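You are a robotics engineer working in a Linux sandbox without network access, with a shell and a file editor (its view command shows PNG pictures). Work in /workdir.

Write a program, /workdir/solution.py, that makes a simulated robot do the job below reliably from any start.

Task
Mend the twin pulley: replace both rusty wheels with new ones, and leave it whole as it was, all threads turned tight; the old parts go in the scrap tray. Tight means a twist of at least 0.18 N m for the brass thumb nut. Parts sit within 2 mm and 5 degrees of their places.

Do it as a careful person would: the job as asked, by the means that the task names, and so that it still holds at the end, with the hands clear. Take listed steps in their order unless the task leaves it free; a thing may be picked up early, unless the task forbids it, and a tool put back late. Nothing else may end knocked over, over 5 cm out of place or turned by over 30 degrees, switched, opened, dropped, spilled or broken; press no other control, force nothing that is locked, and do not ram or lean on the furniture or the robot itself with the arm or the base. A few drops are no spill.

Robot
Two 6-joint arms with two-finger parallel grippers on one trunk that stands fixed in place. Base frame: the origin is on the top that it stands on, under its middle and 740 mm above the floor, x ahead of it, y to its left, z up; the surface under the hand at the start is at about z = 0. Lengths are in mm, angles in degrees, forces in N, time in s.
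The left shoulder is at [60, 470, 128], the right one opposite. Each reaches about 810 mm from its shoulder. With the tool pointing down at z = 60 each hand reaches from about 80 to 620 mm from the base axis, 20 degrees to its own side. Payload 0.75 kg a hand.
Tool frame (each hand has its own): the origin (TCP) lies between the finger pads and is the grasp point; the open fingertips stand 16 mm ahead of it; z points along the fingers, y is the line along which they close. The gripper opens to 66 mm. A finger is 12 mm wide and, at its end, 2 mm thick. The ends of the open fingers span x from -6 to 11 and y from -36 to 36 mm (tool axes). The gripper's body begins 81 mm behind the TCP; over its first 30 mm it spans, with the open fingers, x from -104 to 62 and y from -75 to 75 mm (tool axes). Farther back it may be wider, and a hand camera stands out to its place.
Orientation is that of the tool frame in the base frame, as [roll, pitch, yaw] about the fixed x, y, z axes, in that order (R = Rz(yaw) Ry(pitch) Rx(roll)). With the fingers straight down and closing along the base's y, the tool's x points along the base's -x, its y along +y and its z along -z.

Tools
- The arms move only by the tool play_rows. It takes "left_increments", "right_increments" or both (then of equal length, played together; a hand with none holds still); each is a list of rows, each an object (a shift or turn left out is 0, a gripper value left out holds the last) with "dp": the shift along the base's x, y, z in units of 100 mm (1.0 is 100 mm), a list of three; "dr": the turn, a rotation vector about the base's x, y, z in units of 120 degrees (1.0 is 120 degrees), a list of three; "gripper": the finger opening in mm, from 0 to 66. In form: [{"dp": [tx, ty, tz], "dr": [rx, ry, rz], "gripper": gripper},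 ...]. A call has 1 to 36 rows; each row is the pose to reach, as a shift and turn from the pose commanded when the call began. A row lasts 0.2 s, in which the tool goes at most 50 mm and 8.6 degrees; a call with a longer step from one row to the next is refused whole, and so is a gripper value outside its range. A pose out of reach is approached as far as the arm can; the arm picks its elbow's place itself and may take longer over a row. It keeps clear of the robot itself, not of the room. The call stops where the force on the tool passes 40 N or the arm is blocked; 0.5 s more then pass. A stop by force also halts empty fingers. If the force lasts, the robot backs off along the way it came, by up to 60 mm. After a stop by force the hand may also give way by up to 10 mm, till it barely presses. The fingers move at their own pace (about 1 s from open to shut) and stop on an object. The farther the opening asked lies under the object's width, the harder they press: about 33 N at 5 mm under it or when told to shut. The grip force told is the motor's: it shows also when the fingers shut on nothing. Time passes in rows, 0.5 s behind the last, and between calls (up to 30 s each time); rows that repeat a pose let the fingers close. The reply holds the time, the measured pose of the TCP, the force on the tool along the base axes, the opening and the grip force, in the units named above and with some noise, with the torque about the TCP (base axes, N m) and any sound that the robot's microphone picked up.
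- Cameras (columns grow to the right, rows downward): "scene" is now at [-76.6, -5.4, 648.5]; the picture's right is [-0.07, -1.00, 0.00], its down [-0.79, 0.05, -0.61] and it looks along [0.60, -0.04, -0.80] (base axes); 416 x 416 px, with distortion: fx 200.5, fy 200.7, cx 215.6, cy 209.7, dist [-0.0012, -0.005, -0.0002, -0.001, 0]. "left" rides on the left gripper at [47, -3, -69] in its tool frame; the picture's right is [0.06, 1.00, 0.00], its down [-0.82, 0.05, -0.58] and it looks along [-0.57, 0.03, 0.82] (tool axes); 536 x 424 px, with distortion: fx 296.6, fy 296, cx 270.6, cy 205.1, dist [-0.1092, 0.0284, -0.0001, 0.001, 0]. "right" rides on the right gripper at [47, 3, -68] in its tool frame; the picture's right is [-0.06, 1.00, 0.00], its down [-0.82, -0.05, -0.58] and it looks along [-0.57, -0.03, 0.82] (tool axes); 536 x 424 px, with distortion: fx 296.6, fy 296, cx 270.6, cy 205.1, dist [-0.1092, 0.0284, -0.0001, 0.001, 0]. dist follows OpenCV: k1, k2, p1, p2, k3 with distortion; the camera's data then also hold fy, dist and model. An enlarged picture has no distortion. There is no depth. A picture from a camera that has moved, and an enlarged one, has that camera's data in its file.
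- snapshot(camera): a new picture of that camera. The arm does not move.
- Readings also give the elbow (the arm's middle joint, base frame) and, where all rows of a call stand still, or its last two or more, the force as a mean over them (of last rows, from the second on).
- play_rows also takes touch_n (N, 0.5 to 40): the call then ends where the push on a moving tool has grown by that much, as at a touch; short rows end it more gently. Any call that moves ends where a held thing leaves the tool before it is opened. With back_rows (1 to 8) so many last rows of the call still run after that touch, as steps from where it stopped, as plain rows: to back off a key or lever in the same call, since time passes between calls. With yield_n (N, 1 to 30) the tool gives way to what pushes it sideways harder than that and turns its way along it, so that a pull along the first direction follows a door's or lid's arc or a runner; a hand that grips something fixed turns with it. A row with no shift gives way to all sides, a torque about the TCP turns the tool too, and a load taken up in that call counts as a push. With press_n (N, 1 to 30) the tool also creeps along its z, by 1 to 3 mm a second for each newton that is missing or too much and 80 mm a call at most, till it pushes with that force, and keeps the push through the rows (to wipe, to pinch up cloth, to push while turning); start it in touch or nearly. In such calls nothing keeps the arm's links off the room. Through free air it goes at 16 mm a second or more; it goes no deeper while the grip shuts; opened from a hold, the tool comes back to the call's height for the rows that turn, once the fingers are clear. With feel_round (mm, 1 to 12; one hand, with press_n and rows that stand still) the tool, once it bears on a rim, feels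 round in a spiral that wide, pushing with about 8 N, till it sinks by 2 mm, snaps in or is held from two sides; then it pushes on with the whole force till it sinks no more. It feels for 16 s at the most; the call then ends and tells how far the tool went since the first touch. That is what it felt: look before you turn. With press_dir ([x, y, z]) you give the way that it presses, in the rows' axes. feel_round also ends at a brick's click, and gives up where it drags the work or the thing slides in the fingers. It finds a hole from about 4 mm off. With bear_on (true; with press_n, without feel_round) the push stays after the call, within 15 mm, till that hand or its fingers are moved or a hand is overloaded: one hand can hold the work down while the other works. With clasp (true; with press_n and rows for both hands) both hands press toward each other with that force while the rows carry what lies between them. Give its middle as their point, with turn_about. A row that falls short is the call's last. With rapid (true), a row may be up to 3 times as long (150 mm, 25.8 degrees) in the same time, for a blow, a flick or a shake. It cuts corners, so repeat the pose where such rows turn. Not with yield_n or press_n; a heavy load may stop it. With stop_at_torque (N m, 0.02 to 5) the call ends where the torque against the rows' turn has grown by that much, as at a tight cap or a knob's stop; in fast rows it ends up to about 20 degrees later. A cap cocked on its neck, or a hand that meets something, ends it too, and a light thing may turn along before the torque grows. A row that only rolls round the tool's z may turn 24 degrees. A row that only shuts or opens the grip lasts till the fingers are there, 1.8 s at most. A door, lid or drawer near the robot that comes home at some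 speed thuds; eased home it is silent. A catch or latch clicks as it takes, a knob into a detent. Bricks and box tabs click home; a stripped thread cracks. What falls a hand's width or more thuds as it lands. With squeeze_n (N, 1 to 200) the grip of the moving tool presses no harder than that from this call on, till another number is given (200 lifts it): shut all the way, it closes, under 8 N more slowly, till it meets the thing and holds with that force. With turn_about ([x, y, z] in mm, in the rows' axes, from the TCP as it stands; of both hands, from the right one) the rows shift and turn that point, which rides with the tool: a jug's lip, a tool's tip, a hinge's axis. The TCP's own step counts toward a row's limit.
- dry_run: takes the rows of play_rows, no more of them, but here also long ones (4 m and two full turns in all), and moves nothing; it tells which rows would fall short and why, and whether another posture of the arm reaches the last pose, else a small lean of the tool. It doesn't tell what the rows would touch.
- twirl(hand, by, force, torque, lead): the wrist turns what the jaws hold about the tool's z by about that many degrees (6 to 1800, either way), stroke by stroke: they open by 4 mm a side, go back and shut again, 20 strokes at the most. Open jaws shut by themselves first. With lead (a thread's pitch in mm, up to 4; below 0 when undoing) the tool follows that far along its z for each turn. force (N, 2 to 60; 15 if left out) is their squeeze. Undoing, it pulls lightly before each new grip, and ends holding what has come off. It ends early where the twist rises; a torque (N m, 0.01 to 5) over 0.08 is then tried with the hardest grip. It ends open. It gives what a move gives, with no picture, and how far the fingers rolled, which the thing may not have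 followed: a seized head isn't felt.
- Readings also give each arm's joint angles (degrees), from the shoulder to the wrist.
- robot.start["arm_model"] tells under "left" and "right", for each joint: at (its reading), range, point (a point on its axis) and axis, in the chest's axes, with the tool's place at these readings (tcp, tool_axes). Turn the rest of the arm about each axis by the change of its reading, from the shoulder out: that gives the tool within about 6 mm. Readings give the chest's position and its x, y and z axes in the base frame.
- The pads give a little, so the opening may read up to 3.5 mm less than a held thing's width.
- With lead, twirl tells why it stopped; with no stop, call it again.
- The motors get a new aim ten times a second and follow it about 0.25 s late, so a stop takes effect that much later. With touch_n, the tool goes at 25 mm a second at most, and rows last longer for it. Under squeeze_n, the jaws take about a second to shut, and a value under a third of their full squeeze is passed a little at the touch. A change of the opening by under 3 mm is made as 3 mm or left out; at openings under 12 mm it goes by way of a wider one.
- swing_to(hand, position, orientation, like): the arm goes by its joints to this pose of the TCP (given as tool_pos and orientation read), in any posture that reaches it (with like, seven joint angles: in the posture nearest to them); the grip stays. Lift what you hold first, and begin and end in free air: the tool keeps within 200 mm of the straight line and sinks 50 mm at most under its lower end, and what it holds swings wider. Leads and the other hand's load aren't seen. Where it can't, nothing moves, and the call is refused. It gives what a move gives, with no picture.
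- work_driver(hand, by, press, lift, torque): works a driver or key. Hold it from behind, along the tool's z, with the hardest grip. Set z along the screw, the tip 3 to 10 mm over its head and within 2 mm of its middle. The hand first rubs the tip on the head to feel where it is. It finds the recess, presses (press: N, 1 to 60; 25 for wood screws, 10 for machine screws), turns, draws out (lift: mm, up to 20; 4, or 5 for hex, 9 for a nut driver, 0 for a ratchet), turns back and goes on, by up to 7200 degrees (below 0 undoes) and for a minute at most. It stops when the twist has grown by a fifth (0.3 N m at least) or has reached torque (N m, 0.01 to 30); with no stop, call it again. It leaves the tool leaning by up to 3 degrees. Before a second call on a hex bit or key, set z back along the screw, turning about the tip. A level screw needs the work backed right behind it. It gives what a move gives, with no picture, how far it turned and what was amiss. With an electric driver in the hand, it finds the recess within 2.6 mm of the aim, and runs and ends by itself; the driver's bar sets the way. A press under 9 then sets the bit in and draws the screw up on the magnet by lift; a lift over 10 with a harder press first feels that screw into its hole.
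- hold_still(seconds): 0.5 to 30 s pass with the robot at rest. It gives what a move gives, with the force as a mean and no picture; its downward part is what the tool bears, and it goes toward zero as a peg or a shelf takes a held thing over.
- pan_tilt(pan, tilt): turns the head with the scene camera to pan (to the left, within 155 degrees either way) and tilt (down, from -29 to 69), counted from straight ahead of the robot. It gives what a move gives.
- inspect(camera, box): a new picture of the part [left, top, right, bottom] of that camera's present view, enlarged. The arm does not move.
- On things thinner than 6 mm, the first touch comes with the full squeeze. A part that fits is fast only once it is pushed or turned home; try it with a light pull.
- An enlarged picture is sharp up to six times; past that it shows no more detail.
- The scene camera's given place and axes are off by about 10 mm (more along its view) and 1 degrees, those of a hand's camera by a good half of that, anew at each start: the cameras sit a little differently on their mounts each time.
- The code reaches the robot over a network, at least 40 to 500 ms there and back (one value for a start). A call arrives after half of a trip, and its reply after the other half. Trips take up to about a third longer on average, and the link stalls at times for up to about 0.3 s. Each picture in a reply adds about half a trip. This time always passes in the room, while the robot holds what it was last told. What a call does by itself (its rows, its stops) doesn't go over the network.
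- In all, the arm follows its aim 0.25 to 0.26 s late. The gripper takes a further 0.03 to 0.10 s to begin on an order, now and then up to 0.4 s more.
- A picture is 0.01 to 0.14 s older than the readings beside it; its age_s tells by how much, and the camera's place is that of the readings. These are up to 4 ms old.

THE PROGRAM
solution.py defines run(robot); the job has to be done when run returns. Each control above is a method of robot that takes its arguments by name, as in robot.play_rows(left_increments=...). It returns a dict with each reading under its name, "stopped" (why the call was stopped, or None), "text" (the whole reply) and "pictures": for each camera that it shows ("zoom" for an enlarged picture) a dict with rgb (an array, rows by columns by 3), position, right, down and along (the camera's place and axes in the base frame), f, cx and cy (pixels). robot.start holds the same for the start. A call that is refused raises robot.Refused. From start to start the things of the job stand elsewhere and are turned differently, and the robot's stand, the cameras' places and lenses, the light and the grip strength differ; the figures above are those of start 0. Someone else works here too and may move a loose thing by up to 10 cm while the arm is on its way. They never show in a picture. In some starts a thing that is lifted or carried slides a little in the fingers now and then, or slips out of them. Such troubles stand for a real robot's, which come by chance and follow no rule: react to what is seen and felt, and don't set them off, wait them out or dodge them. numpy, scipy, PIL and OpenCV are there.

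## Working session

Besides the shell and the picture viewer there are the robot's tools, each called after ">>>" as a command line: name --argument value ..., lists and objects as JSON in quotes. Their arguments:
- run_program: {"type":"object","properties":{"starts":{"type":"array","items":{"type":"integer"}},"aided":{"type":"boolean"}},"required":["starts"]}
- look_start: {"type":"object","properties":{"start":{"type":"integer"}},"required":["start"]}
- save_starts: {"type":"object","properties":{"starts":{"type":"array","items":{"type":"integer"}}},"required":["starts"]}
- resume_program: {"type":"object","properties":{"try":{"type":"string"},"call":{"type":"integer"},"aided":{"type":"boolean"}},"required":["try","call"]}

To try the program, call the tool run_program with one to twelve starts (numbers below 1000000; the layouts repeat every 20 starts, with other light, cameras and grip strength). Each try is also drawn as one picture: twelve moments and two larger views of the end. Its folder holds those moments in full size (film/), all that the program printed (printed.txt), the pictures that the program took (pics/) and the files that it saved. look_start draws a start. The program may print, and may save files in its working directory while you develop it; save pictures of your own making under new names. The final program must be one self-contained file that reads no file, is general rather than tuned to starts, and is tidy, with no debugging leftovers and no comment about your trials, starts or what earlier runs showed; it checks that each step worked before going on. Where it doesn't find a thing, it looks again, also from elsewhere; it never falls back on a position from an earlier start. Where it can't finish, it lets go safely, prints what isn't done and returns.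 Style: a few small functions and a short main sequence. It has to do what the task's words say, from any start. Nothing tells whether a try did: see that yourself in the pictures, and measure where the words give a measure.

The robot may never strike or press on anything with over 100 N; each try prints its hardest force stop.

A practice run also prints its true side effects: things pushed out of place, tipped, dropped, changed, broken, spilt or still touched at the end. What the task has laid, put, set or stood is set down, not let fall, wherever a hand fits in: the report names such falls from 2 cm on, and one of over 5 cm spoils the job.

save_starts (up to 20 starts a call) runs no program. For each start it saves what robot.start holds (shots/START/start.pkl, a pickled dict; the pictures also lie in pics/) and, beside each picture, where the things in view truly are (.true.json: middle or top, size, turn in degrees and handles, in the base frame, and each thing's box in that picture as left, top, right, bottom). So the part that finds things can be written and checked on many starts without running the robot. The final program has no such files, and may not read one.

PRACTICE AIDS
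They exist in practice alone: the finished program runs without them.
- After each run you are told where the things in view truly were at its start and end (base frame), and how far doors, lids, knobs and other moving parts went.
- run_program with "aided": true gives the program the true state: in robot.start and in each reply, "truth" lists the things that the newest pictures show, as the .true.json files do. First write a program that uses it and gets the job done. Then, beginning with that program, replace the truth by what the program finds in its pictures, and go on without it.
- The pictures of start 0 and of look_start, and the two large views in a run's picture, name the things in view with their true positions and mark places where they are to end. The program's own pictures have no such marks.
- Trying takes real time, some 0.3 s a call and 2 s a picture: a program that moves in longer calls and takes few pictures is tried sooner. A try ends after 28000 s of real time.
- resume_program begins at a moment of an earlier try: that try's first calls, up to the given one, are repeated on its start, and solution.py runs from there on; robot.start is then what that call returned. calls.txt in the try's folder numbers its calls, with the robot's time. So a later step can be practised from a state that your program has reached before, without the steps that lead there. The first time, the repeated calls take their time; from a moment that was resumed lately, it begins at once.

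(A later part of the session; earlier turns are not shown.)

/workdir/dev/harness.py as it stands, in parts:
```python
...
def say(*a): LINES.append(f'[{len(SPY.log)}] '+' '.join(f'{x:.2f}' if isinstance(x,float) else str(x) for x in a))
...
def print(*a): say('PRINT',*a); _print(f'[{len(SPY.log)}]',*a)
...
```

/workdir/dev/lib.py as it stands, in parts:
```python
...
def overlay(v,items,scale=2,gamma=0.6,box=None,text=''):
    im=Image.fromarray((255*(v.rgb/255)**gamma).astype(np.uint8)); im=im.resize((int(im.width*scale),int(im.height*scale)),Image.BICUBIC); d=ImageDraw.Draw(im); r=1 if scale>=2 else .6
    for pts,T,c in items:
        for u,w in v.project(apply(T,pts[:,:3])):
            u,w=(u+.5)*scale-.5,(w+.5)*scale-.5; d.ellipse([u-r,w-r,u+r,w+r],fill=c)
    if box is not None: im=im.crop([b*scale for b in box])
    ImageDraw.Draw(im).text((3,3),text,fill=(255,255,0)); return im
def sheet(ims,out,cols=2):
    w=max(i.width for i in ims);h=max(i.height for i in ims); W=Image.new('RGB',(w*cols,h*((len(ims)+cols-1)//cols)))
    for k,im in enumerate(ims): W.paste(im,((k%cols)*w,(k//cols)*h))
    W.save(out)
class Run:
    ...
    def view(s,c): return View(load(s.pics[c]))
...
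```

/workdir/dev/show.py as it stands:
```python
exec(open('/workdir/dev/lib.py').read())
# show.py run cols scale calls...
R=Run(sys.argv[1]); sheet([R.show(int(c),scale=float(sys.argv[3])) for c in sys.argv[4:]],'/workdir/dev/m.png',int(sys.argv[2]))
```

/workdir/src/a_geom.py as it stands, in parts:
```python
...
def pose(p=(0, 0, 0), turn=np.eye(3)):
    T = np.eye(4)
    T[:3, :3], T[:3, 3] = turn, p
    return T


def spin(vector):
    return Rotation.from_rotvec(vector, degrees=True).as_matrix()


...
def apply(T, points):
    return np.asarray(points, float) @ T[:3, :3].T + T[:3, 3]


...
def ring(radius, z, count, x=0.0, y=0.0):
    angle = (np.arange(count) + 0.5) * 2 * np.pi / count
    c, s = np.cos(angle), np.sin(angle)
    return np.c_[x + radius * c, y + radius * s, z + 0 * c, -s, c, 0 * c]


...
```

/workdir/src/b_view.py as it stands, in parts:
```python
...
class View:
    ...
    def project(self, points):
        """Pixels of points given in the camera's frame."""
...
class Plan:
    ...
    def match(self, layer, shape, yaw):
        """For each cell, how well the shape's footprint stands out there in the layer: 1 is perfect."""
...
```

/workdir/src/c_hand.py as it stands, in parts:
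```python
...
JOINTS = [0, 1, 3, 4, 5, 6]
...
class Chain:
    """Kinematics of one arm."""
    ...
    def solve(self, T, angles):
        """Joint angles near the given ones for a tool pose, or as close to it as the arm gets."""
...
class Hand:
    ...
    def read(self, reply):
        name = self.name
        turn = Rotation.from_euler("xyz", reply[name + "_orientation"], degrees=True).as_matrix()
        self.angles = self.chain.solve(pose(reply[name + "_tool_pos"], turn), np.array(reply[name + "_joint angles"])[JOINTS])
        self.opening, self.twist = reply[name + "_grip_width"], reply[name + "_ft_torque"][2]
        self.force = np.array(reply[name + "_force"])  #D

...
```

```bash
cd /workdir && cat > dev/brief.py <<'EOF'
import sys,glob,re
f=glob.glob('/workdir/runs/'+sys.argv[1]+'*')[0]+'/say.txt'; lo,hi=int(sys.argv[2]),int(sys.argv[3]); allv=len(sys.argv)>4
for l in open(f):
    m=re.match(r'\[(\d+)\]',l)
    if not m or not lo<=int(m[1])<=hi: continue
    if '~ frame' in l and not allv and float(l.split()[3])>0.7: continue
    if '~ held' in l and not allv and float(l.split()[3])>0.7: continue
    l=l.replace('; the commanded pose is now the measured one','').replace(' (the readings are from after the stop)','').replace('the force on the tool passed its limit','FORCE').replace('brass thumb ','')
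    print(re.sub(r'\[ ','[',re.sub(r' +',' ',l.strip()))[:150])
EOF
python3 dev/brief.py 012_start101 0 480
```

```text
[5] mount left 1.00 [39.5 1.1 -59.5]
[6] mount right 1.00 [47.5 0.9 -69.1]
[13] survey [282. 6.] 0.00 [285. 321.] [array([216., -228.]), array([294., -327.]), array([-39., 636.]), array([-129., 585.])]
[15] ~ frame 0.65 [-13.1 -11.2 -3.3] [-3.3 -1.6 3.1]
[17] ~ measure nut 0.72 [1.2 0.7 -1.7] [-0.5 0.1 0. ]
[17] nut height 55.31 [1.2 0.7] [([290.0, 20.0, 64.0], 0)]
[19] take nut 28.20 [-1. 0.4 19.7]
[21] stroke 3.59 [-0.1 -0.9 -17.2] -0.04
[25] ~ measure nut 0.67 [0.3 0.5 2.1] [-1.2 0.4 -0. ]
[25] nut height 57.45 [0.3 0.5] [([290.0, 20.0, 65.0], 0)]
[28] take nut 28.90 [1.1 0.5 17.2]
[30] stroke 2.97 [0.1 -1.9 -14.4] -0.02
[33] ~ measure nut 0.76 [1. 0.9 -0.1] [-0.9 0.2 0. ]
[33] nut height 57.36 [1. 0.9] [([290.0, 20.0, 66.0], 0)]
[36] take nut 28.90 [0.3 -0. 17.6]
[38] stroke 2.07 [2.2 -1. -13.9] -0.07
[41] ~ measure nut 0.68 [0.9 0.7 1.5] [-1. 0.4 0. ]
[41] nut height 58.85 [0.9 0.7] [([290.0, 20.0, 67.0], 0)]
[45] take nut 28.20 [0. 0.2 20.4]
[47] stroke 1.87 [0.8 -1.1 -9.4] -0.04
[50] ~ measure nut 0.64 [1. 0.7 0.9] [-1.1 0.3 0. ]
[50] nut height 59.78 [1. 0.7] [([290.0, 20.0, 68.0], 0)]
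[52] take nut 29.10 [0.5 0.6 18. ]
[54] stroke 2.12 [1.2 -1.3 -12. ] -0.05
[57] ~ measure nut 0.71 [0.8 0.6 1.1] [-0.9 0.5 0. ]
[57] nut height 60.88 [0.8 0.6] [([290.0, 20.0, 69.0], 0)]
[62] take nut 28.70 [-0.1 0.1 20.3]
[64] stroke 3.05 [-2.5 2.7 -13.9] -0.04
[67] ~ measure nut 0.64 [1.1 1.1 0.4] [-0.7 0.2 0. ]
[67] nut height 61.25 [1.1 1.1] [([290.0, 20.0, 70.0], 0)]
[72] take nut 28.70 [0.6 0.7 18.7]
[74] stroke 16.52 [-0.8 2. -1.8] -0.04
[78] ~ held 0.59 [1.4 0.1 -2.9] [0.7 -1.5 0. ]
[80] set down nut [185.1 145.6 -2.4] [-1.6 3.9 10.9]
[92] take cover plate 32.50 [-24.6 -0.2 17.6]
[93] on pin [0.2 0.1 49.2] 0.12
[94] lifted cover plate [0.1 -0.5 -3.7]
[98] set down cover plate [453.9 290.9 0.5] [-0.8 0.8 7.4]
[111] take steel collar 20.90 [4.8 0. 17.5]
[112] on pin [-0. -38.7 39.9] 1.19
[113] lifted steel collar [-0.3 -0.2 -2.1]
[117] set down steel collar [278.6 -168.4 -0.6] [-3.4 -3.3 14.9]
[128] take steel collar 20.90 [6.6 0.5 17.4]
[129] on pin [-0.3 39.3 40.1] 2.36
[130] lifted steel collar [-0.2 -0.6 -0.9]
[134] set down steel collar [372.4 143.9 -0.1] [-3.5 3.3 14.7]
[145] take rusty wheel 49.30 [3.2 0.4 16.7]
[146] on pin [-0.4 -39.9 28.1] 0.64
[147] lifted rusty wheel [0.3 0.7 -2.5]
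[149] ~ held 0.68 [-0.2 0. 0.1] [0.1 -0.2 0. ]
[149] ~ spot scrap tray 0.99 [-3.2 21.1 0.5] [0.4 0.3 0.1]
[151] ~ held 0.70 [-0. -0. -0.] [-0. 0.2 -0. ]
[153] set down rusty wheel [258.8 282.2 4.8] [-7. 4.2 25.7]
[156] ~ spot rusty wheel 0.88 [0.1 -0.2 -1.4] [-0. -1.3 0. ]
[166] take rusty wheel 49.30 [1.8 0.4 18. ]
[167] ~ held 0.70 [-0.4 -0.1 0.6] [-0.2 -0.9 0. ]
[167] on pin [-0.4 40.3 28. ] 1.02
[168] lifted rusty wheel [0.3 -0.5 -3.3]
[170] ~ spot scrap tray 0.93 [-1.7 -0.1 -1.4] [0. 1.5 0.1]
[172] ~ held 0.68 [-0. 0. -0.] [-0. -0. 0.]
[174] set down rusty wheel [258.5 355.3 6.5] [-9.7 5.9 36.1]
[177] ~ spot rusty wheel 0.83 [-2.7 1. 2. ] [0.2 -0.1 0. ]
[180] ~ spot new wheel 0.96 [-1.6 -1.8 -2. ] [-0. 0.1 -0. ]
[182] ~ spot new wheel 0.85 [0.5 0.4 1.4] [-0.6 0.5 -0. ]
[188] take new wheel 49.30 [5.6 -3.2 18.1]
[189] stopped stopped in row 6 (right hand): the held thing left the tool
[189] PRINT the new wheel slipped out of the right hand; trying again
[193] ~ spot new wheel 0.96 [1.5 -2.3 -0.8] [0.2 -0.4 0. ]
[195] ~ spot new wheel 0.86 [-0.2 0.4 0.6] [-0.3 0.6 -0. ]
[201] stopped stopped in row 1 (right hand): FORCE at 40 N
[201] PRINT the right arm was stopped: stopped in row 1 (right hand): FORCE at 40 N; trying again
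[204] ~ spot new wheel 0.96 [3. 5.5 -0.7] [0.3 -0.5 0. ]
[206] ~ spot new wheel 0.86 [-0. -0.1 0.6] [-0.3 0.5 -0. ]
[211] stopped stopped in row 1 (right hand): FORCE at 49 N
[211] PRINT the right arm was stopped: stopped in row 1 (right hand): FORCE at 49 N; trying again
[214] ~ spot new wheel 0.94 [0.7 0.8 -0.4] [0.3 -0.6 0. ]
[216] ~ spot new wheel 0.85 [0. 0.1 0.5] [-0.4 0.6 0. ]
[222] stopped stopped in row 1 (right hand): FORCE at 40 N
[222] PRINT the right arm was stopped: stopped in row 1 (right hand): FORCE at 40 N; trying again
[223] stopped stopped in row 5 (right hand): the held thing left the tool
[223] PRINT the right arm was stopped: stopped in row 5 (right hand): the held thing left the tool; trying again
[225] ~ spot new wheel 0.94 [3.9 9.6 -0.4] [0.3 -0.2 0. ]
[227] ~ spot new wheel 0.86 [-0.4 -0.8 0.8] [-0.2 0.2 -0. ]
[230] stopped stopped in row 1 (right hand): FORCE at 46 N
[230] PRINT the right arm was stopped: stopped in row 1 (right hand): FORCE at 46 N; trying again
[233] ~ spot new wheel 0.92 [0.4 0.9 -0.9] [0.3 -0.4 0. ]
[235] ~ spot new wheel 0.87 [-0.1 0.1 0.5] [-0.2 0.5 0. ]
[241] take new wheel 47.80 [5.2 -6.6 17.8]
[242] lifted new wheel [-0.1 -0.1 -3.3]
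[246] line [0. -3.2 0. ] -0.26 [0.1 0.2 0.4]
[248] line [-1. 0.3 0. ] -1.11 [0.3 0.2 0.6]
[250] line [-1.4 0.4 0. ] 1.46 [0.2 0.4 0.3]
[252] line [-0.1 -0. 0. ] 1.67 [-0.1 0.4 0.1]
[254] enter [0.3 1. -2. ] [-1.9 -2. 2. ]
[256] enter [-0.2 0.2 -6.5] [0. 1.6 -0.3]
[258] slid [0.3 0.4 0.3] 0.63 [1.7 1.4 8.7]
[261] ~ measure new wheel 0.81 [0. 0.5 0.6] [0.2 0.1 -0. ]
[264] ~ spot new wheel 0.94 [-2.5 -1. -1.9] [-0. -0.1 -0. ]
[266] ~ spot new wheel 0.91 [0.1 0.4 1.3] [0.3 -0.4 0. ]
[269] stopped stopped in row 1 (right hand): FORCE at 56 N
[269] PRINT the right arm was stopped: stopped in row 1 (right hand): FORCE at 56 N; trying again
[272] ~ spot new wheel 0.94 [-0.7 -0.6 -1. ] [-0.2 -0.1 0. ]
[274] ~ spot new wheel 0.89 [1.1 0.2 1.2] [-0.3 -0.3 0. ]
[278] stopped stopped in row 1 (right hand): FORCE at 48 N
[278] PRINT the right arm was stopped: stopped in row 1 (right hand): FORCE at 48 N; trying again
[281] ~ spot new wheel 0.95 [-1.9 -0.1 -0.9] [0.1 -0.1 -0. ]
[283] ~ spot new wheel 0.86 [2.1 0.2 0.6] [0.2 -0.1 0. ]
[289] take new wheel 47.90 [6.8 -5.4 18.4]
[290] lifted new wheel [-0.4 -0.1 -2.7]
[295] line [-1. 5.3 0. ] -0.18 [0.9 -1.7 0.4]
[297] line [-0.5 -0.3 0. ] 2.21 [0.2 -0.2 0.5]
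[299] line [-0.7 -0.3 0. ] 2.59 [0.2 -0.2 0.5]
[301] line [-0.5 0.3 0. ] 5.00 [0.1 -0.6 0.5]
[303] ~ held 0.70 [-0.1 0. 0.1] [0. 0.2 -0. ]
[303] enter [0.8 -0.5 0.3] [-0.2 -1.7 -1.5]
[305] enter [0.8 0.2 0.2] [-0.4 -0.7 -1.4]
[307] enter [-0.2 -0.2 -1.8] [-0.1 -1.9 -0.5]
[309] enter [-0.2 -0. -1.9] [0.1 -2. -0.3]
[311] enter [-0.3 0. -2.1] [-1. -2.7 -0.1]
[313] ~ held 0.70 [-0.1 0. 0.2] [0.2 0.1 0. ]
[313] slid [0.1 0.1 0.2] 0.58 [2.9 6.6 4.7]
[316] ~ measure new wheel 0.84 [-0.2 0.2 0.3] [0.1 -0.1 0. ]
[319] ~ spot steel collar 0.89 [-1. -0.8 -2.2] [-0.1 -0.1 -0. ]
[321] ~ spot steel collar 0.89 [0.3 0.3 3.2] [0.1 -0.3 -0. ]
[327] take steel collar 20.60 [6.2 -0.1 16.7]
[328] lifted steel collar [-0.2 -1. -1.9]
[332] line [0.5 0.3 0. ] -2.28 [0.7 0.4 0.9]
[334] line [1.8 -1. 0. ] 0.39 [-0.2 0.4 0.5]
[336] line [-1.6 -2. 0. ] 3.65 [0.4 0.2 -0.2]
[338] line [-0.5 -0.2 0. ] 3.86 [0. -0.4 -0.2]
[340] enter [-1.9 -1.3 -0.4] [-0.6 -1.1 2.4]
[342] enter [-1.7 -0.8 -0.3] [-1.3 -3.5 4.1]
[344] enter [0.3 0.6 -1.9] [-0.1 -1.2 2.6]
[346] enter [0.3 0.2 -4.7] [-0.4 0.1 0.8]
[348] slid [0.6 0.1 1.5] 1.28 [0.6 1.3 1.5]
[350] slid [0.9 0.5 -0.3] 0.18 [-1.3 -1.7 6. ]
[353] ~ measure steel collar 1.00 [-0.2 -0.3 0.3] [-0.1 0.1 -0. ]
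[357] ~ spot steel collar 0.84 [0.7 3.9 1.5] [-0. -0.1 -0. ]
[359] ~ spot steel collar 0.88 [2.6 -0.2 0.2] [0. -0.1 0. ]
[365] take steel collar 20.90 [7.8 -5.1 16.8]
[366] lifted steel collar [-0.3 0.7 -2. ]
[371] line [-1.5 2. 0. ] 2.61 [0.3 0.5 0.3]
[373] line [-1. 1.4 0. ] 0.87 [0.6 0.4 0.3]
[375] line [-2.7 0.3 0. ] 2.14 [-0. 0.1 0.2]
[377] line [-1.1 -0.5 0. ] 3.00 [0.3 -0.1 -0.4]
[379] line [1.5 0.5 0. ] 2.84 [1.1 0.3 -0.7]
[381] line [1. 0.1 0. ] 2.93 [1.3 0.2 -0.5]
[383] line [0.3 -1.2 0. ] 3.26 [1. -0. -0.4]
[385] line [-0.9 0.7 0. ] 2.65 [0.6 0.3 -0.3]
[388] enter [0.3 0. -6.1] [-1.9 0.8 -0.1]
[390] slid [-0.7 -0. 1.8] 0.52 [0.2 1.3 7. ]
[392] slid [-1. 0.2 2.2] 0.68 [-3.2 6.6 11.2]
[394] slid [-1.2 0.1 2.7] 1.83 [-2.7 8.2 21.4]
[396] slid [-1.3 0. 2.9] 0.20 [-5.3 10.6 21.2]
[399] ~ measure steel collar 0.95 [-0. 0.5 0.1] [0.2 0. -0. ]
[402] ~ spot cover plate 0.95 [-0.8 -1.1 2.7] [-0.1 0.5 -0. ]
[404] ~ spot cover plate 0.93 [0.2 0.8 -1.6] [-0. -0.4 0.2]
[409] take cover plate 32.80 [-25.3 -0.7 17.6]
[410] lifted cover plate [-0.4 0.7 -4.2]
[414] line [-0. -2.8 0. ] 2.02 [0.4 -0.3 0.4]
[416] line [-0.6 0.7 0. ] -1.02 [0.5 0.9 0.3]
[418] line [-2.1 -1.4 0. ] 1.20 [-0.2 0.3 0.4]
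[420] line [-0.6 -0.3 0. ] -0.12 [-0.2 0.1 -0.2]
[422] line [-0.6 1.6 0. ] 2.32 [-0.1 0.4 -0.2]
[424] line [1.3 -1.7 0. ] 4.21 [0. -0.4 -0.2]
[426] line [0. -0.1 0. ] 4.64 [-0.3 -0. 0.1]
[428] enter [0.9 -0.5 -0.5] [-1.3 0.7 -1. ]
[430] enter [-0.5 1. -3.5] [-0.3 1.7 -2.2]
[432] slid [-0.1 0.2 0.4] 0.41 [-1. 1.3 4.4]
[435] ~ measure cover plate 0.94 [-0.1 0.1 0.3] [0. 0. -0.]
[438] ~ spot nut 0.84 [-0.4 -0.2 -4.9] [-0.3 0.1 -0. ]
[440] ~ spot nut 0.65 [0.5 -0.6 2.1] [-0. -0.5 -0. ]
[444] stopped stopped in row 1 (left hand): FORCE at 48 N
[444] PRINT the left arm was stopped: stopped in row 1 (left hand): FORCE at 48 N; trying again
[447] ~ spot nut 0.86 [-1. 0.7 -2.4] [-0. -0.3 -0. ]
[449] ~ spot nut 0.62 [1.2 -1.2 3.1] [-0.3 -0.1 -0. ]
[455] take nut 29.10 [2.1 -2. 20. ]
[456] lifted nut [0.5 0.4 -2.9]
[458] ~ held 0.54 [2.1 0.1 0.7] [-0.2 0.1 0. ]
[460] ~ held 0.55 [-0.1 -0.1 0.3] [-0.2 -0.1 -0. ]
[460] line [1.7 -1.7 0. ] -1.88 [-0.4 0.2 -0.2]
[462] ~ held 0.51 [0.7 -0.1 -0.6] [-0.3 -1.3 -0. ]
[462] line [1.5 0.2 0. ] 1.77 [-0.5 -1.2 0.1]
[464] ~ held 0.53 [0.1 0.1 -0. ] [-0.1 -0.4 0. ]
[464] line [0.1 -0.3 0. ] 1.70 [-0.8 -1.7 0.2]
[466] ~ held 0.54 [-0.4 -0. 0.3] [0. 0.8 0. ]
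[466] line [0.6 0.1 0. ] 7.95 [0.2 0.3 0.1]
[468] ~ held 0.58 [0.4 -0. -0.6] [-0.1 -0.4 -0. ]
[468] line [-2.6 -0.3 0. ] 2.15 [-0.6 -0.2 -0.1]
[470] ~ held 0.58 [0. -0.1 0.1] [-0. -0.1 0. ]
[470] line [-0.8 -0.8 0. ] 0.41 [-0.1 -0.5 -0.3]
[472] ~ held 0.54 [-0.4 0. 0.4] [-0.1 0.8 -0. ]
[472] line [0.4 0.5 0. ] 5.44 [0.1 0.5 0.1]
[474] ~ held 0.54 [-0.4 0.1 0.4] [0.3 0.9 -0. ]
[474] line [0.6 0.7 0. ] 6.01 [0.4 1.4 0.1]
[477] ~ held 0.57 [-0.1 0. 0.2] [0.2 0.1 0. ]
[477] enter [0.2 0.2 -1.6] [-0.4 2.9 0.5]
[478] PRINT the nut slipped out of the left hand; trying again
[480] SOUND heard: thud, thud
```

View /workdir/runs/012_start101/film.png

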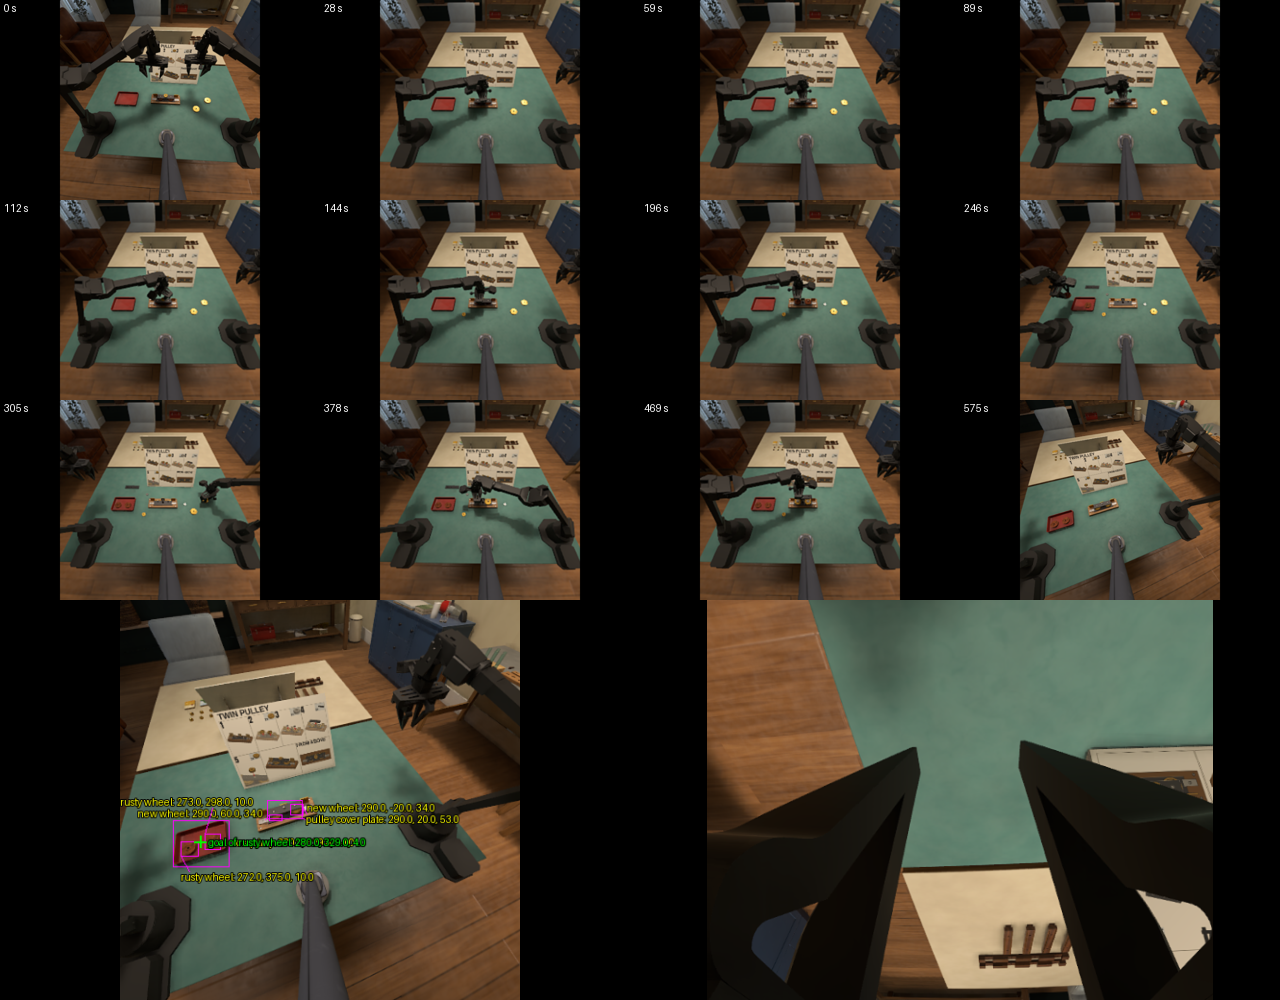

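```bash
cd /workdir && cat > dev/raw.py <<'EOF'
exec(open('/workdir/dev/lib.py').read())
np.set_printoptions(precision=1)
R=Run(sys.argv[1])
for a,b in zip(sys.argv[2::2],sys.argv[3::2]):
  for i in range(int(a),int(b)+1):
    n,k,r=R.log[i-1]
    if n!='play_rows': print(i,n,{a:b for a,b in k.items() if a!='camera'}, r.get('text','')[-0:0]); continue
    h='left' if 'left_increments' in k else 'right'; rows=k[h+'_increments']
    print(i,h[0],len(rows),'dp',np.array(rows[-1]['dp'])*100,'dr',np.array(rows[-1]['dr'])*120,'g',rows[0].get('gripper',''),'->',r[h+'_tool_pos'],r[h+'_orientation'][:2],'F',r[h+'_force'],'Tz',r[h+'_ft_torque'][2],'w',r[h+'_grip_width'],(r['stopped'] or '')[:40])
  print()
EOF
python3 dev/raw.py 012_start101 181 189 194 201 265 269 473 479 | sed 's/  */ /g'; python3 dev/show.py 012_start101 3 1 17 67 182 321 440 477
```

```text
181 r 6 dp [ 4.1 2.3 -74.4] dr [-0.3 0.1 0.3] g -> [301.8, -314.9, 39.1] [-180.0, 0.5] F [0.5, -0.7, 0.9] Tz 0.01 w 66.0 
182 snapshot {} 
183 r 4 dp [ 0. 0.1 -23.9] dr [-0.8 0.7 -0.1] g -> [301.7, -313.6, 16.4] [-179.7, -0.4] F [-1.5, -1.3, 9.5] Tz 0.11 w 65.8 
184 r 1 dp [ 2.8 -0.1 0. ] dr [-0. -0.8 0.5] g -> [301.9, -313.5, 16.5] [-179.4, -0.3] F [-4.3, -2.3, 13.3] Tz 0.08 w 66.0 
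185 r 1 dp [ 2.6 -0.2 0. ] dr [-0.1 -0.7 0.5] g -> [302.1, -313.3, 16.7] [-179.1, -0.2] F [-6.4, -2.2, 15.5] Tz 0.19 w 66.0 
186 r 1 dp [ 2.4 -0.4 0.1] dr [-0.1 -0.7 0.5] g -> [302.6, -312.6, 16.9] [-178.7, 0.0] F [-8.4, -0.7, 15.9] Tz 0.18 w 66.0 
187 r 1 dp [ 1.9 -1.1 0.1] dr [-0.3 -0.5 0.6] g -> [302.9, -312.2, 17.1] [-178.3, 0.2] F [-10.6, -0.3, 16.5] Tz 0.21 w 66.0 
188 r 1 dp [0. 0. 0.] dr [0. 0. 0.] g 0.0 -> [304.3, -309.5, 17.0] [-178.3, 0.9] F [-5.9, 1.1, 10.7] Tz 0.02 w 49.3 
189 r 6 dp [ -1.3 8.6 103.6] dr [ 1. -0.3 0.5] g -> [306.4, -310.2, 110.0] [-178.1, 0.5] F [-0.2, -1.0, -1.4] Tz -0.04 w 26.2 stopped in row 6 (right hand): the held 

194 r 6 dp [ 7.2 3.2 -74.7] dr [ 0.8 0.3 -0. ] g -> [329.7, -341.8, 39.5] [179.8, -0.1] F [0.5, 0.1, 1.1] Tz 0.02 w 65.6 
195 snapshot {} 
196 r 4 dp [ -1.7 1.9 -24. ] dr [-0.8 0.3 0.2] g -> [327.5, -342.6, 16.3] [-179.7, -0.4] F [0.6, -0.2, 5.3] Tz 0.0 w 65.6 
197 r 1 dp [ 3.6 1.8 -0.1] dr [ 0.5 -1. 0.1] g -> [327.5, -342.5, 16.3] [-179.7, -0.4] F [-5.8, -3.6, 14.0] Tz 0.19 w 65.5 
198 r 1 dp [3.6 1.7 0. ] dr [ 0.5 -1. 0.1] g -> [327.6, -342.4, 16.2] [-179.7, -0.3] F [-10.0, -6.0, 17.9] Tz 0.34 w 65.5 
199 r 1 dp [3.5 1.7 0.1] dr [ 0.5 -1. 0.1] g -> [327.9, -342.3, 16.3] [-179.6, 0.2] F [-13.5, -6.8, 22.7] Tz 0.54 w 65.6 
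200 r 1 dp [3.2 1.6 0.2] dr [ 0.4 -0.9 0.1] g -> [328.1, -342.0, 16.2] [-179.3, 0.5] F [-18.3, -10.2, 27.2] Tz 0.67 w 65.6 
201 r 1 dp [0. 0. 0.] dr [0. 0. 0.] g 0.0 -> [329.1, -336.3, 16.7] [-179.8, 1.6] F [-0.3, 0.5, -1.4] Tz 0.03 w 49.3 stopped in row 1 (right hand): the force

265 r 7 dp [ -5.6 2.2 -84.9] dr [-1.8 1.7 0.6] g -> [220.4, -216.8, 46.2] [-179.6, 1.1] F [0.7, -0.1, 1.1] Tz 0.01 w 65.6 
266 snapshot {} 
267 r 5 dp [ -2.3 -4. -32.5] dr [-1.1 0.3 0.1] g -> [216.5, -222.4, 16.3] [-179.7, 0.1] F [-1.0, -2.7, 16.2] Tz 0.1 w 65.6 
268 r 1 dp [ 5.4 10.1 -0.1] dr [ 2.9 -1.6 -0. ] g -> [216.5, -221.5, 16.5] [-179.6, 0.6] F [-7.3, -19.7, 32.3] Tz 0.69 w 65.3 
269 r 1 dp [5.4 9.2 0.5] dr [ 2.6 -1.6 0.1] g -> [216.5, -221.7, 16.9] [-179.5, 1.6] F [0.8, -0.1, 2.4] Tz -0.01 w 65.6 stopped in row 1 (right hand): the force

473 l 1 dp [-0.4 -0.4 0. ] dr [-0.1 0.1 0. ] g -> [290.1, 22.3, 91.9] [-177.5, 0.7] F [-1.6, 1.6, -1.2] Tz -0.01 w 29.1 
474 snapshot {} 
475 l 1 dp [-0.6 -0.6 0. ] dr [-0.2 0.2 0. ] g -> [289.0, 22.0, 92.3] [-177.2, 0.8] F [-2.3, 1.5, -0.4] Tz -0.03 w 29.1 
476 l 3 dp [ -0.7 1.3 -15.9] dr [1.6 0.8 0. ] g -> [289.8, 22.2, 84.1] [-177.1, -0.1] F [-0.4, 2.9, 0.5] Tz -0.03 w 29.1 
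477 snapshot {} 
478 l 17 dp [0. 0.1 0. ] dr [ -4.3 1.7 -171.8] g -> [284.9, 20.9, 82.6] [179.6, 4.1] F [-1.7, 2.9, -0.2] Tz -0.03 w 24.5 
479 l 2 dp [-5. -3.8 41.8] dr [ 1.9 -1.3 -0.8] g -> [284.9, 20.1, 123.2] [-179.0, 5.7] F [-1.6, 3.5, -1.7] Tz 0.01 w 24.5 
```

View /workdir/dev/m.png

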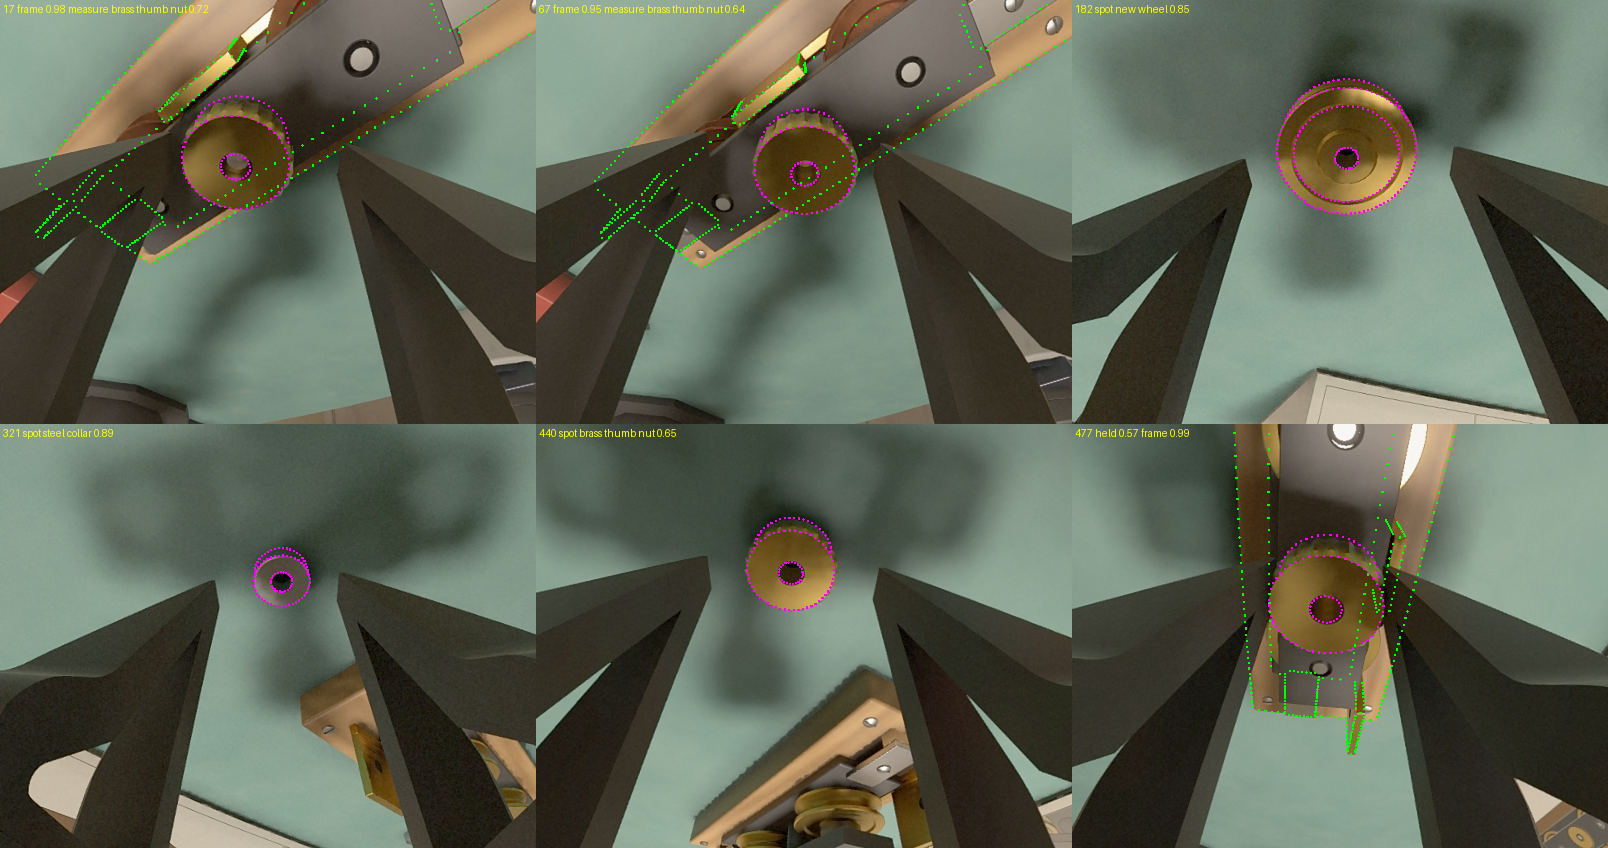

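```bash
cd /workdir && cat > dev/a5.py <<'EOF'
exec(open('/workdir/dev/lib.py').read())
def series(R,h):
    ch=Chain(R.start,h); 
    def rd(r):
        T=pose(r[h+'_tool_pos'],Rotation.from_euler('xyz',r[h+'_orientation'],degrees=True).as_matrix()); return T,ch.solve(T,np.array(r[h+'_joint angles'])[JOINTS])
    C,q=rd(R.start); c=q.copy(); out=[]; seg=0
    for i,(n,k,r) in enumerate(R.log):
        if n=='swing_to' and k['hand']==h:
            C=pose(k['position'],Rotation.from_euler('xyz',k['orientation'],degrees=True).as_matrix()); _,q=rd(r); c=ch.solve(C,q); seg+=1
        if n!='play_rows' or h+'_increments' not in k: continue
        rows=k[h+'_increments']; cs=[c]
        for row in rows: cs.append(ch.solve(pose(C[:3,3]+100*np.array(row.get('dp',[0,0,0])),spin(120*np.array(row.get('dr',[0,0,0])))@C[:3,:3]),cs[-1]))
        C=pose(C[:3,3]+100*np.array(row.get('dp',[0,0,0])),spin(120*np.array(row.get('dr',[0,0,0])))@C[:3,:3]); c=cs[-1]
        T,q1=rd(r)
        if r['stopped']: C,c=T,q1; seg+=1; q=q1; continue
        cs=np.array(cs); d=cs[-1]-cs[max(0,len(cs)*2//3-1)]
        out.append((seg,i+1,c-q1,q1-q,d,norm(T[:2,3]-ch.points[1,:2]),T[2,3],abs(np.array(r[h+'_force'])).max(),q1,len(rows))); q=q1
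    return out
if __name__=='__main__':
  for run in sys.argv[1:]:
    R=Run(run)
    for h in('left','right'):
        S=[s for s in series(R,h) if s[7]<4.5]
        if len(S)<25: continue
        print(run,h,len(S))
        for j in range(6):
            P=[s for s in S if abs(s[3][j])>0.8 and s[3][j]*s[4][j]>0]
            segs=sorted({s[0] for s in P}); sg=np.array([np.sign(s[3][j]) for s in P]); r=np.array([(s[5]-450)/100 for s in P])
            A=np.c_[sg,sg*r,r,[[s[0]==g for g in segs] for s in P]]; y=np.array([s[2][j] for s in P])
            x=np.linalg.solve(A.T@A+np.diag([0,.5,.5]+[0]*len(segs))+1e-6*np.eye(A.shape[1]),A.T@y); print('  j',j,len(P),'DB %.2f +%.2f/100mm, sag %.2f/100mm, rms %.2f'%(x[0],x[1],x[2],np.std(y-A@x)),'offs',x[3:5])
EOF
python3 dev/a5.py 012_start101 009_start0 011_start106
cat > dev/m2.py <<'EOF'
exec(open('/workdir/dev/lib.py').read())
ims=[]
for run,c,z in (('012_start101',17,57),('012_start100',17,57),('012_start101',15,57)):
    R=Run(run); v=R.view(c); T=[n for n in R.notes if n['call']==c and n['what']=='frame'][0]['T']
    u,w=v.project(apply(T,(0,0,z+8)))
    ims.append(overlay(v,[(ring(14.6,z+14,50),T,(255,0,255)),(ring(15,z,50),T,(0,255,255)),(ring(4,z+14,20),T,(255,0,255))],4,box=(int(u)-70,int(w)-70,int(u)+70,int(w)+70)))
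sheet(ims,'/workdir/dev/m.png',3)
EOF
python3 dev/m2.py
```

```text
012_start101 left 157
  j 0 36 DB 0.32 +-0.04/100mm, sag -0.10/100mm, rms 0.44 offs [ 0.69 -0.43]
  j 1 68 DB 0.71 +0.08/100mm, sag -0.43/100mm, rms 0.52 offs [-0.25 -1.16]
  j 2 85 DB 0.41 +-0.02/100mm, sag 0.06/100mm, rms 0.82 offs [0.12 0.73]
  j 3 26 DB 0.30 +0.08/100mm, sag 0.12/100mm, rms 0.56 offs [-0.93  0.18]
  j 4 72 DB 0.11 +-0.10/100mm, sag -0.05/100mm, rms 0.85 offs [-1.74 -0.55]
  j 5 56 DB 0.47 +0.33/100mm, sag -0.27/100mm, rms 0.67 offs [ 0.69 -0.08]
012_start101 right 77
  j 0 16 DB 0.31 +-0.00/100mm, sag -0.39/100mm, rms 0.45 offs [ 0.1  -0.61]
  j 1 46 DB 0.99 +0.25/100mm, sag 0.42/100mm, rms 0.89 offs [0.49 0.32]
  j 2 44 DB 0.47 +0.39/100mm, sag -1.38/100mm, rms 1.53 offs [-0.9 -2.2]
  j 3 12 DB 0.21 +-0.07/100mm, sag -0.16/100mm, rms 0.04 offs [-1.52 -0.7 ]
  j 4 49 DB 1.10 +0.82/100mm, sag 1.13/100mm, rms 2.78 offs [0.21 2.15]
  j 5 24 DB 0.27 +-0.07/100mm, sag -0.33/100mm, rms 0.44 offs [ 0.52 -0.15]
009_start0 right 80
  j 0 8 DB 0.21 +0.09/100mm, sag 0.13/100mm, rms 0.10 offs [-0.05]
  j 1 19 DB 0.68 +0.21/100mm, sag -0.20/100mm, rms 0.16 offs [-1.17]
  j 2 22 DB 0.53 +-0.01/100mm, sag -0.04/100mm, rms 0.21 offs [-0.57]Traceback (most recent call last):
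  File "/workdir/dev/a5.py", line 30, in <module>
    x=np.linalg.solve(A.T@A+np.diag([0,.5,.5]+[0]*len(segs))+1e-6*np.eye(A.shape[1]),A.T@y); print('  j',j,len(P),'DB %.2f +%.2f/100mm, sag %.2f/100mm, rms %.2f'%(x[0],x[1],x[2],np.std(y-A@x)),'offs',x[3:5])
                      ~~~~~^~~~~~~~~~~~~~~~~~~~~~~~~~~~~~~~~
ValueError: operands could not be broadcast together with shapes (4,4) (3,3) 
```

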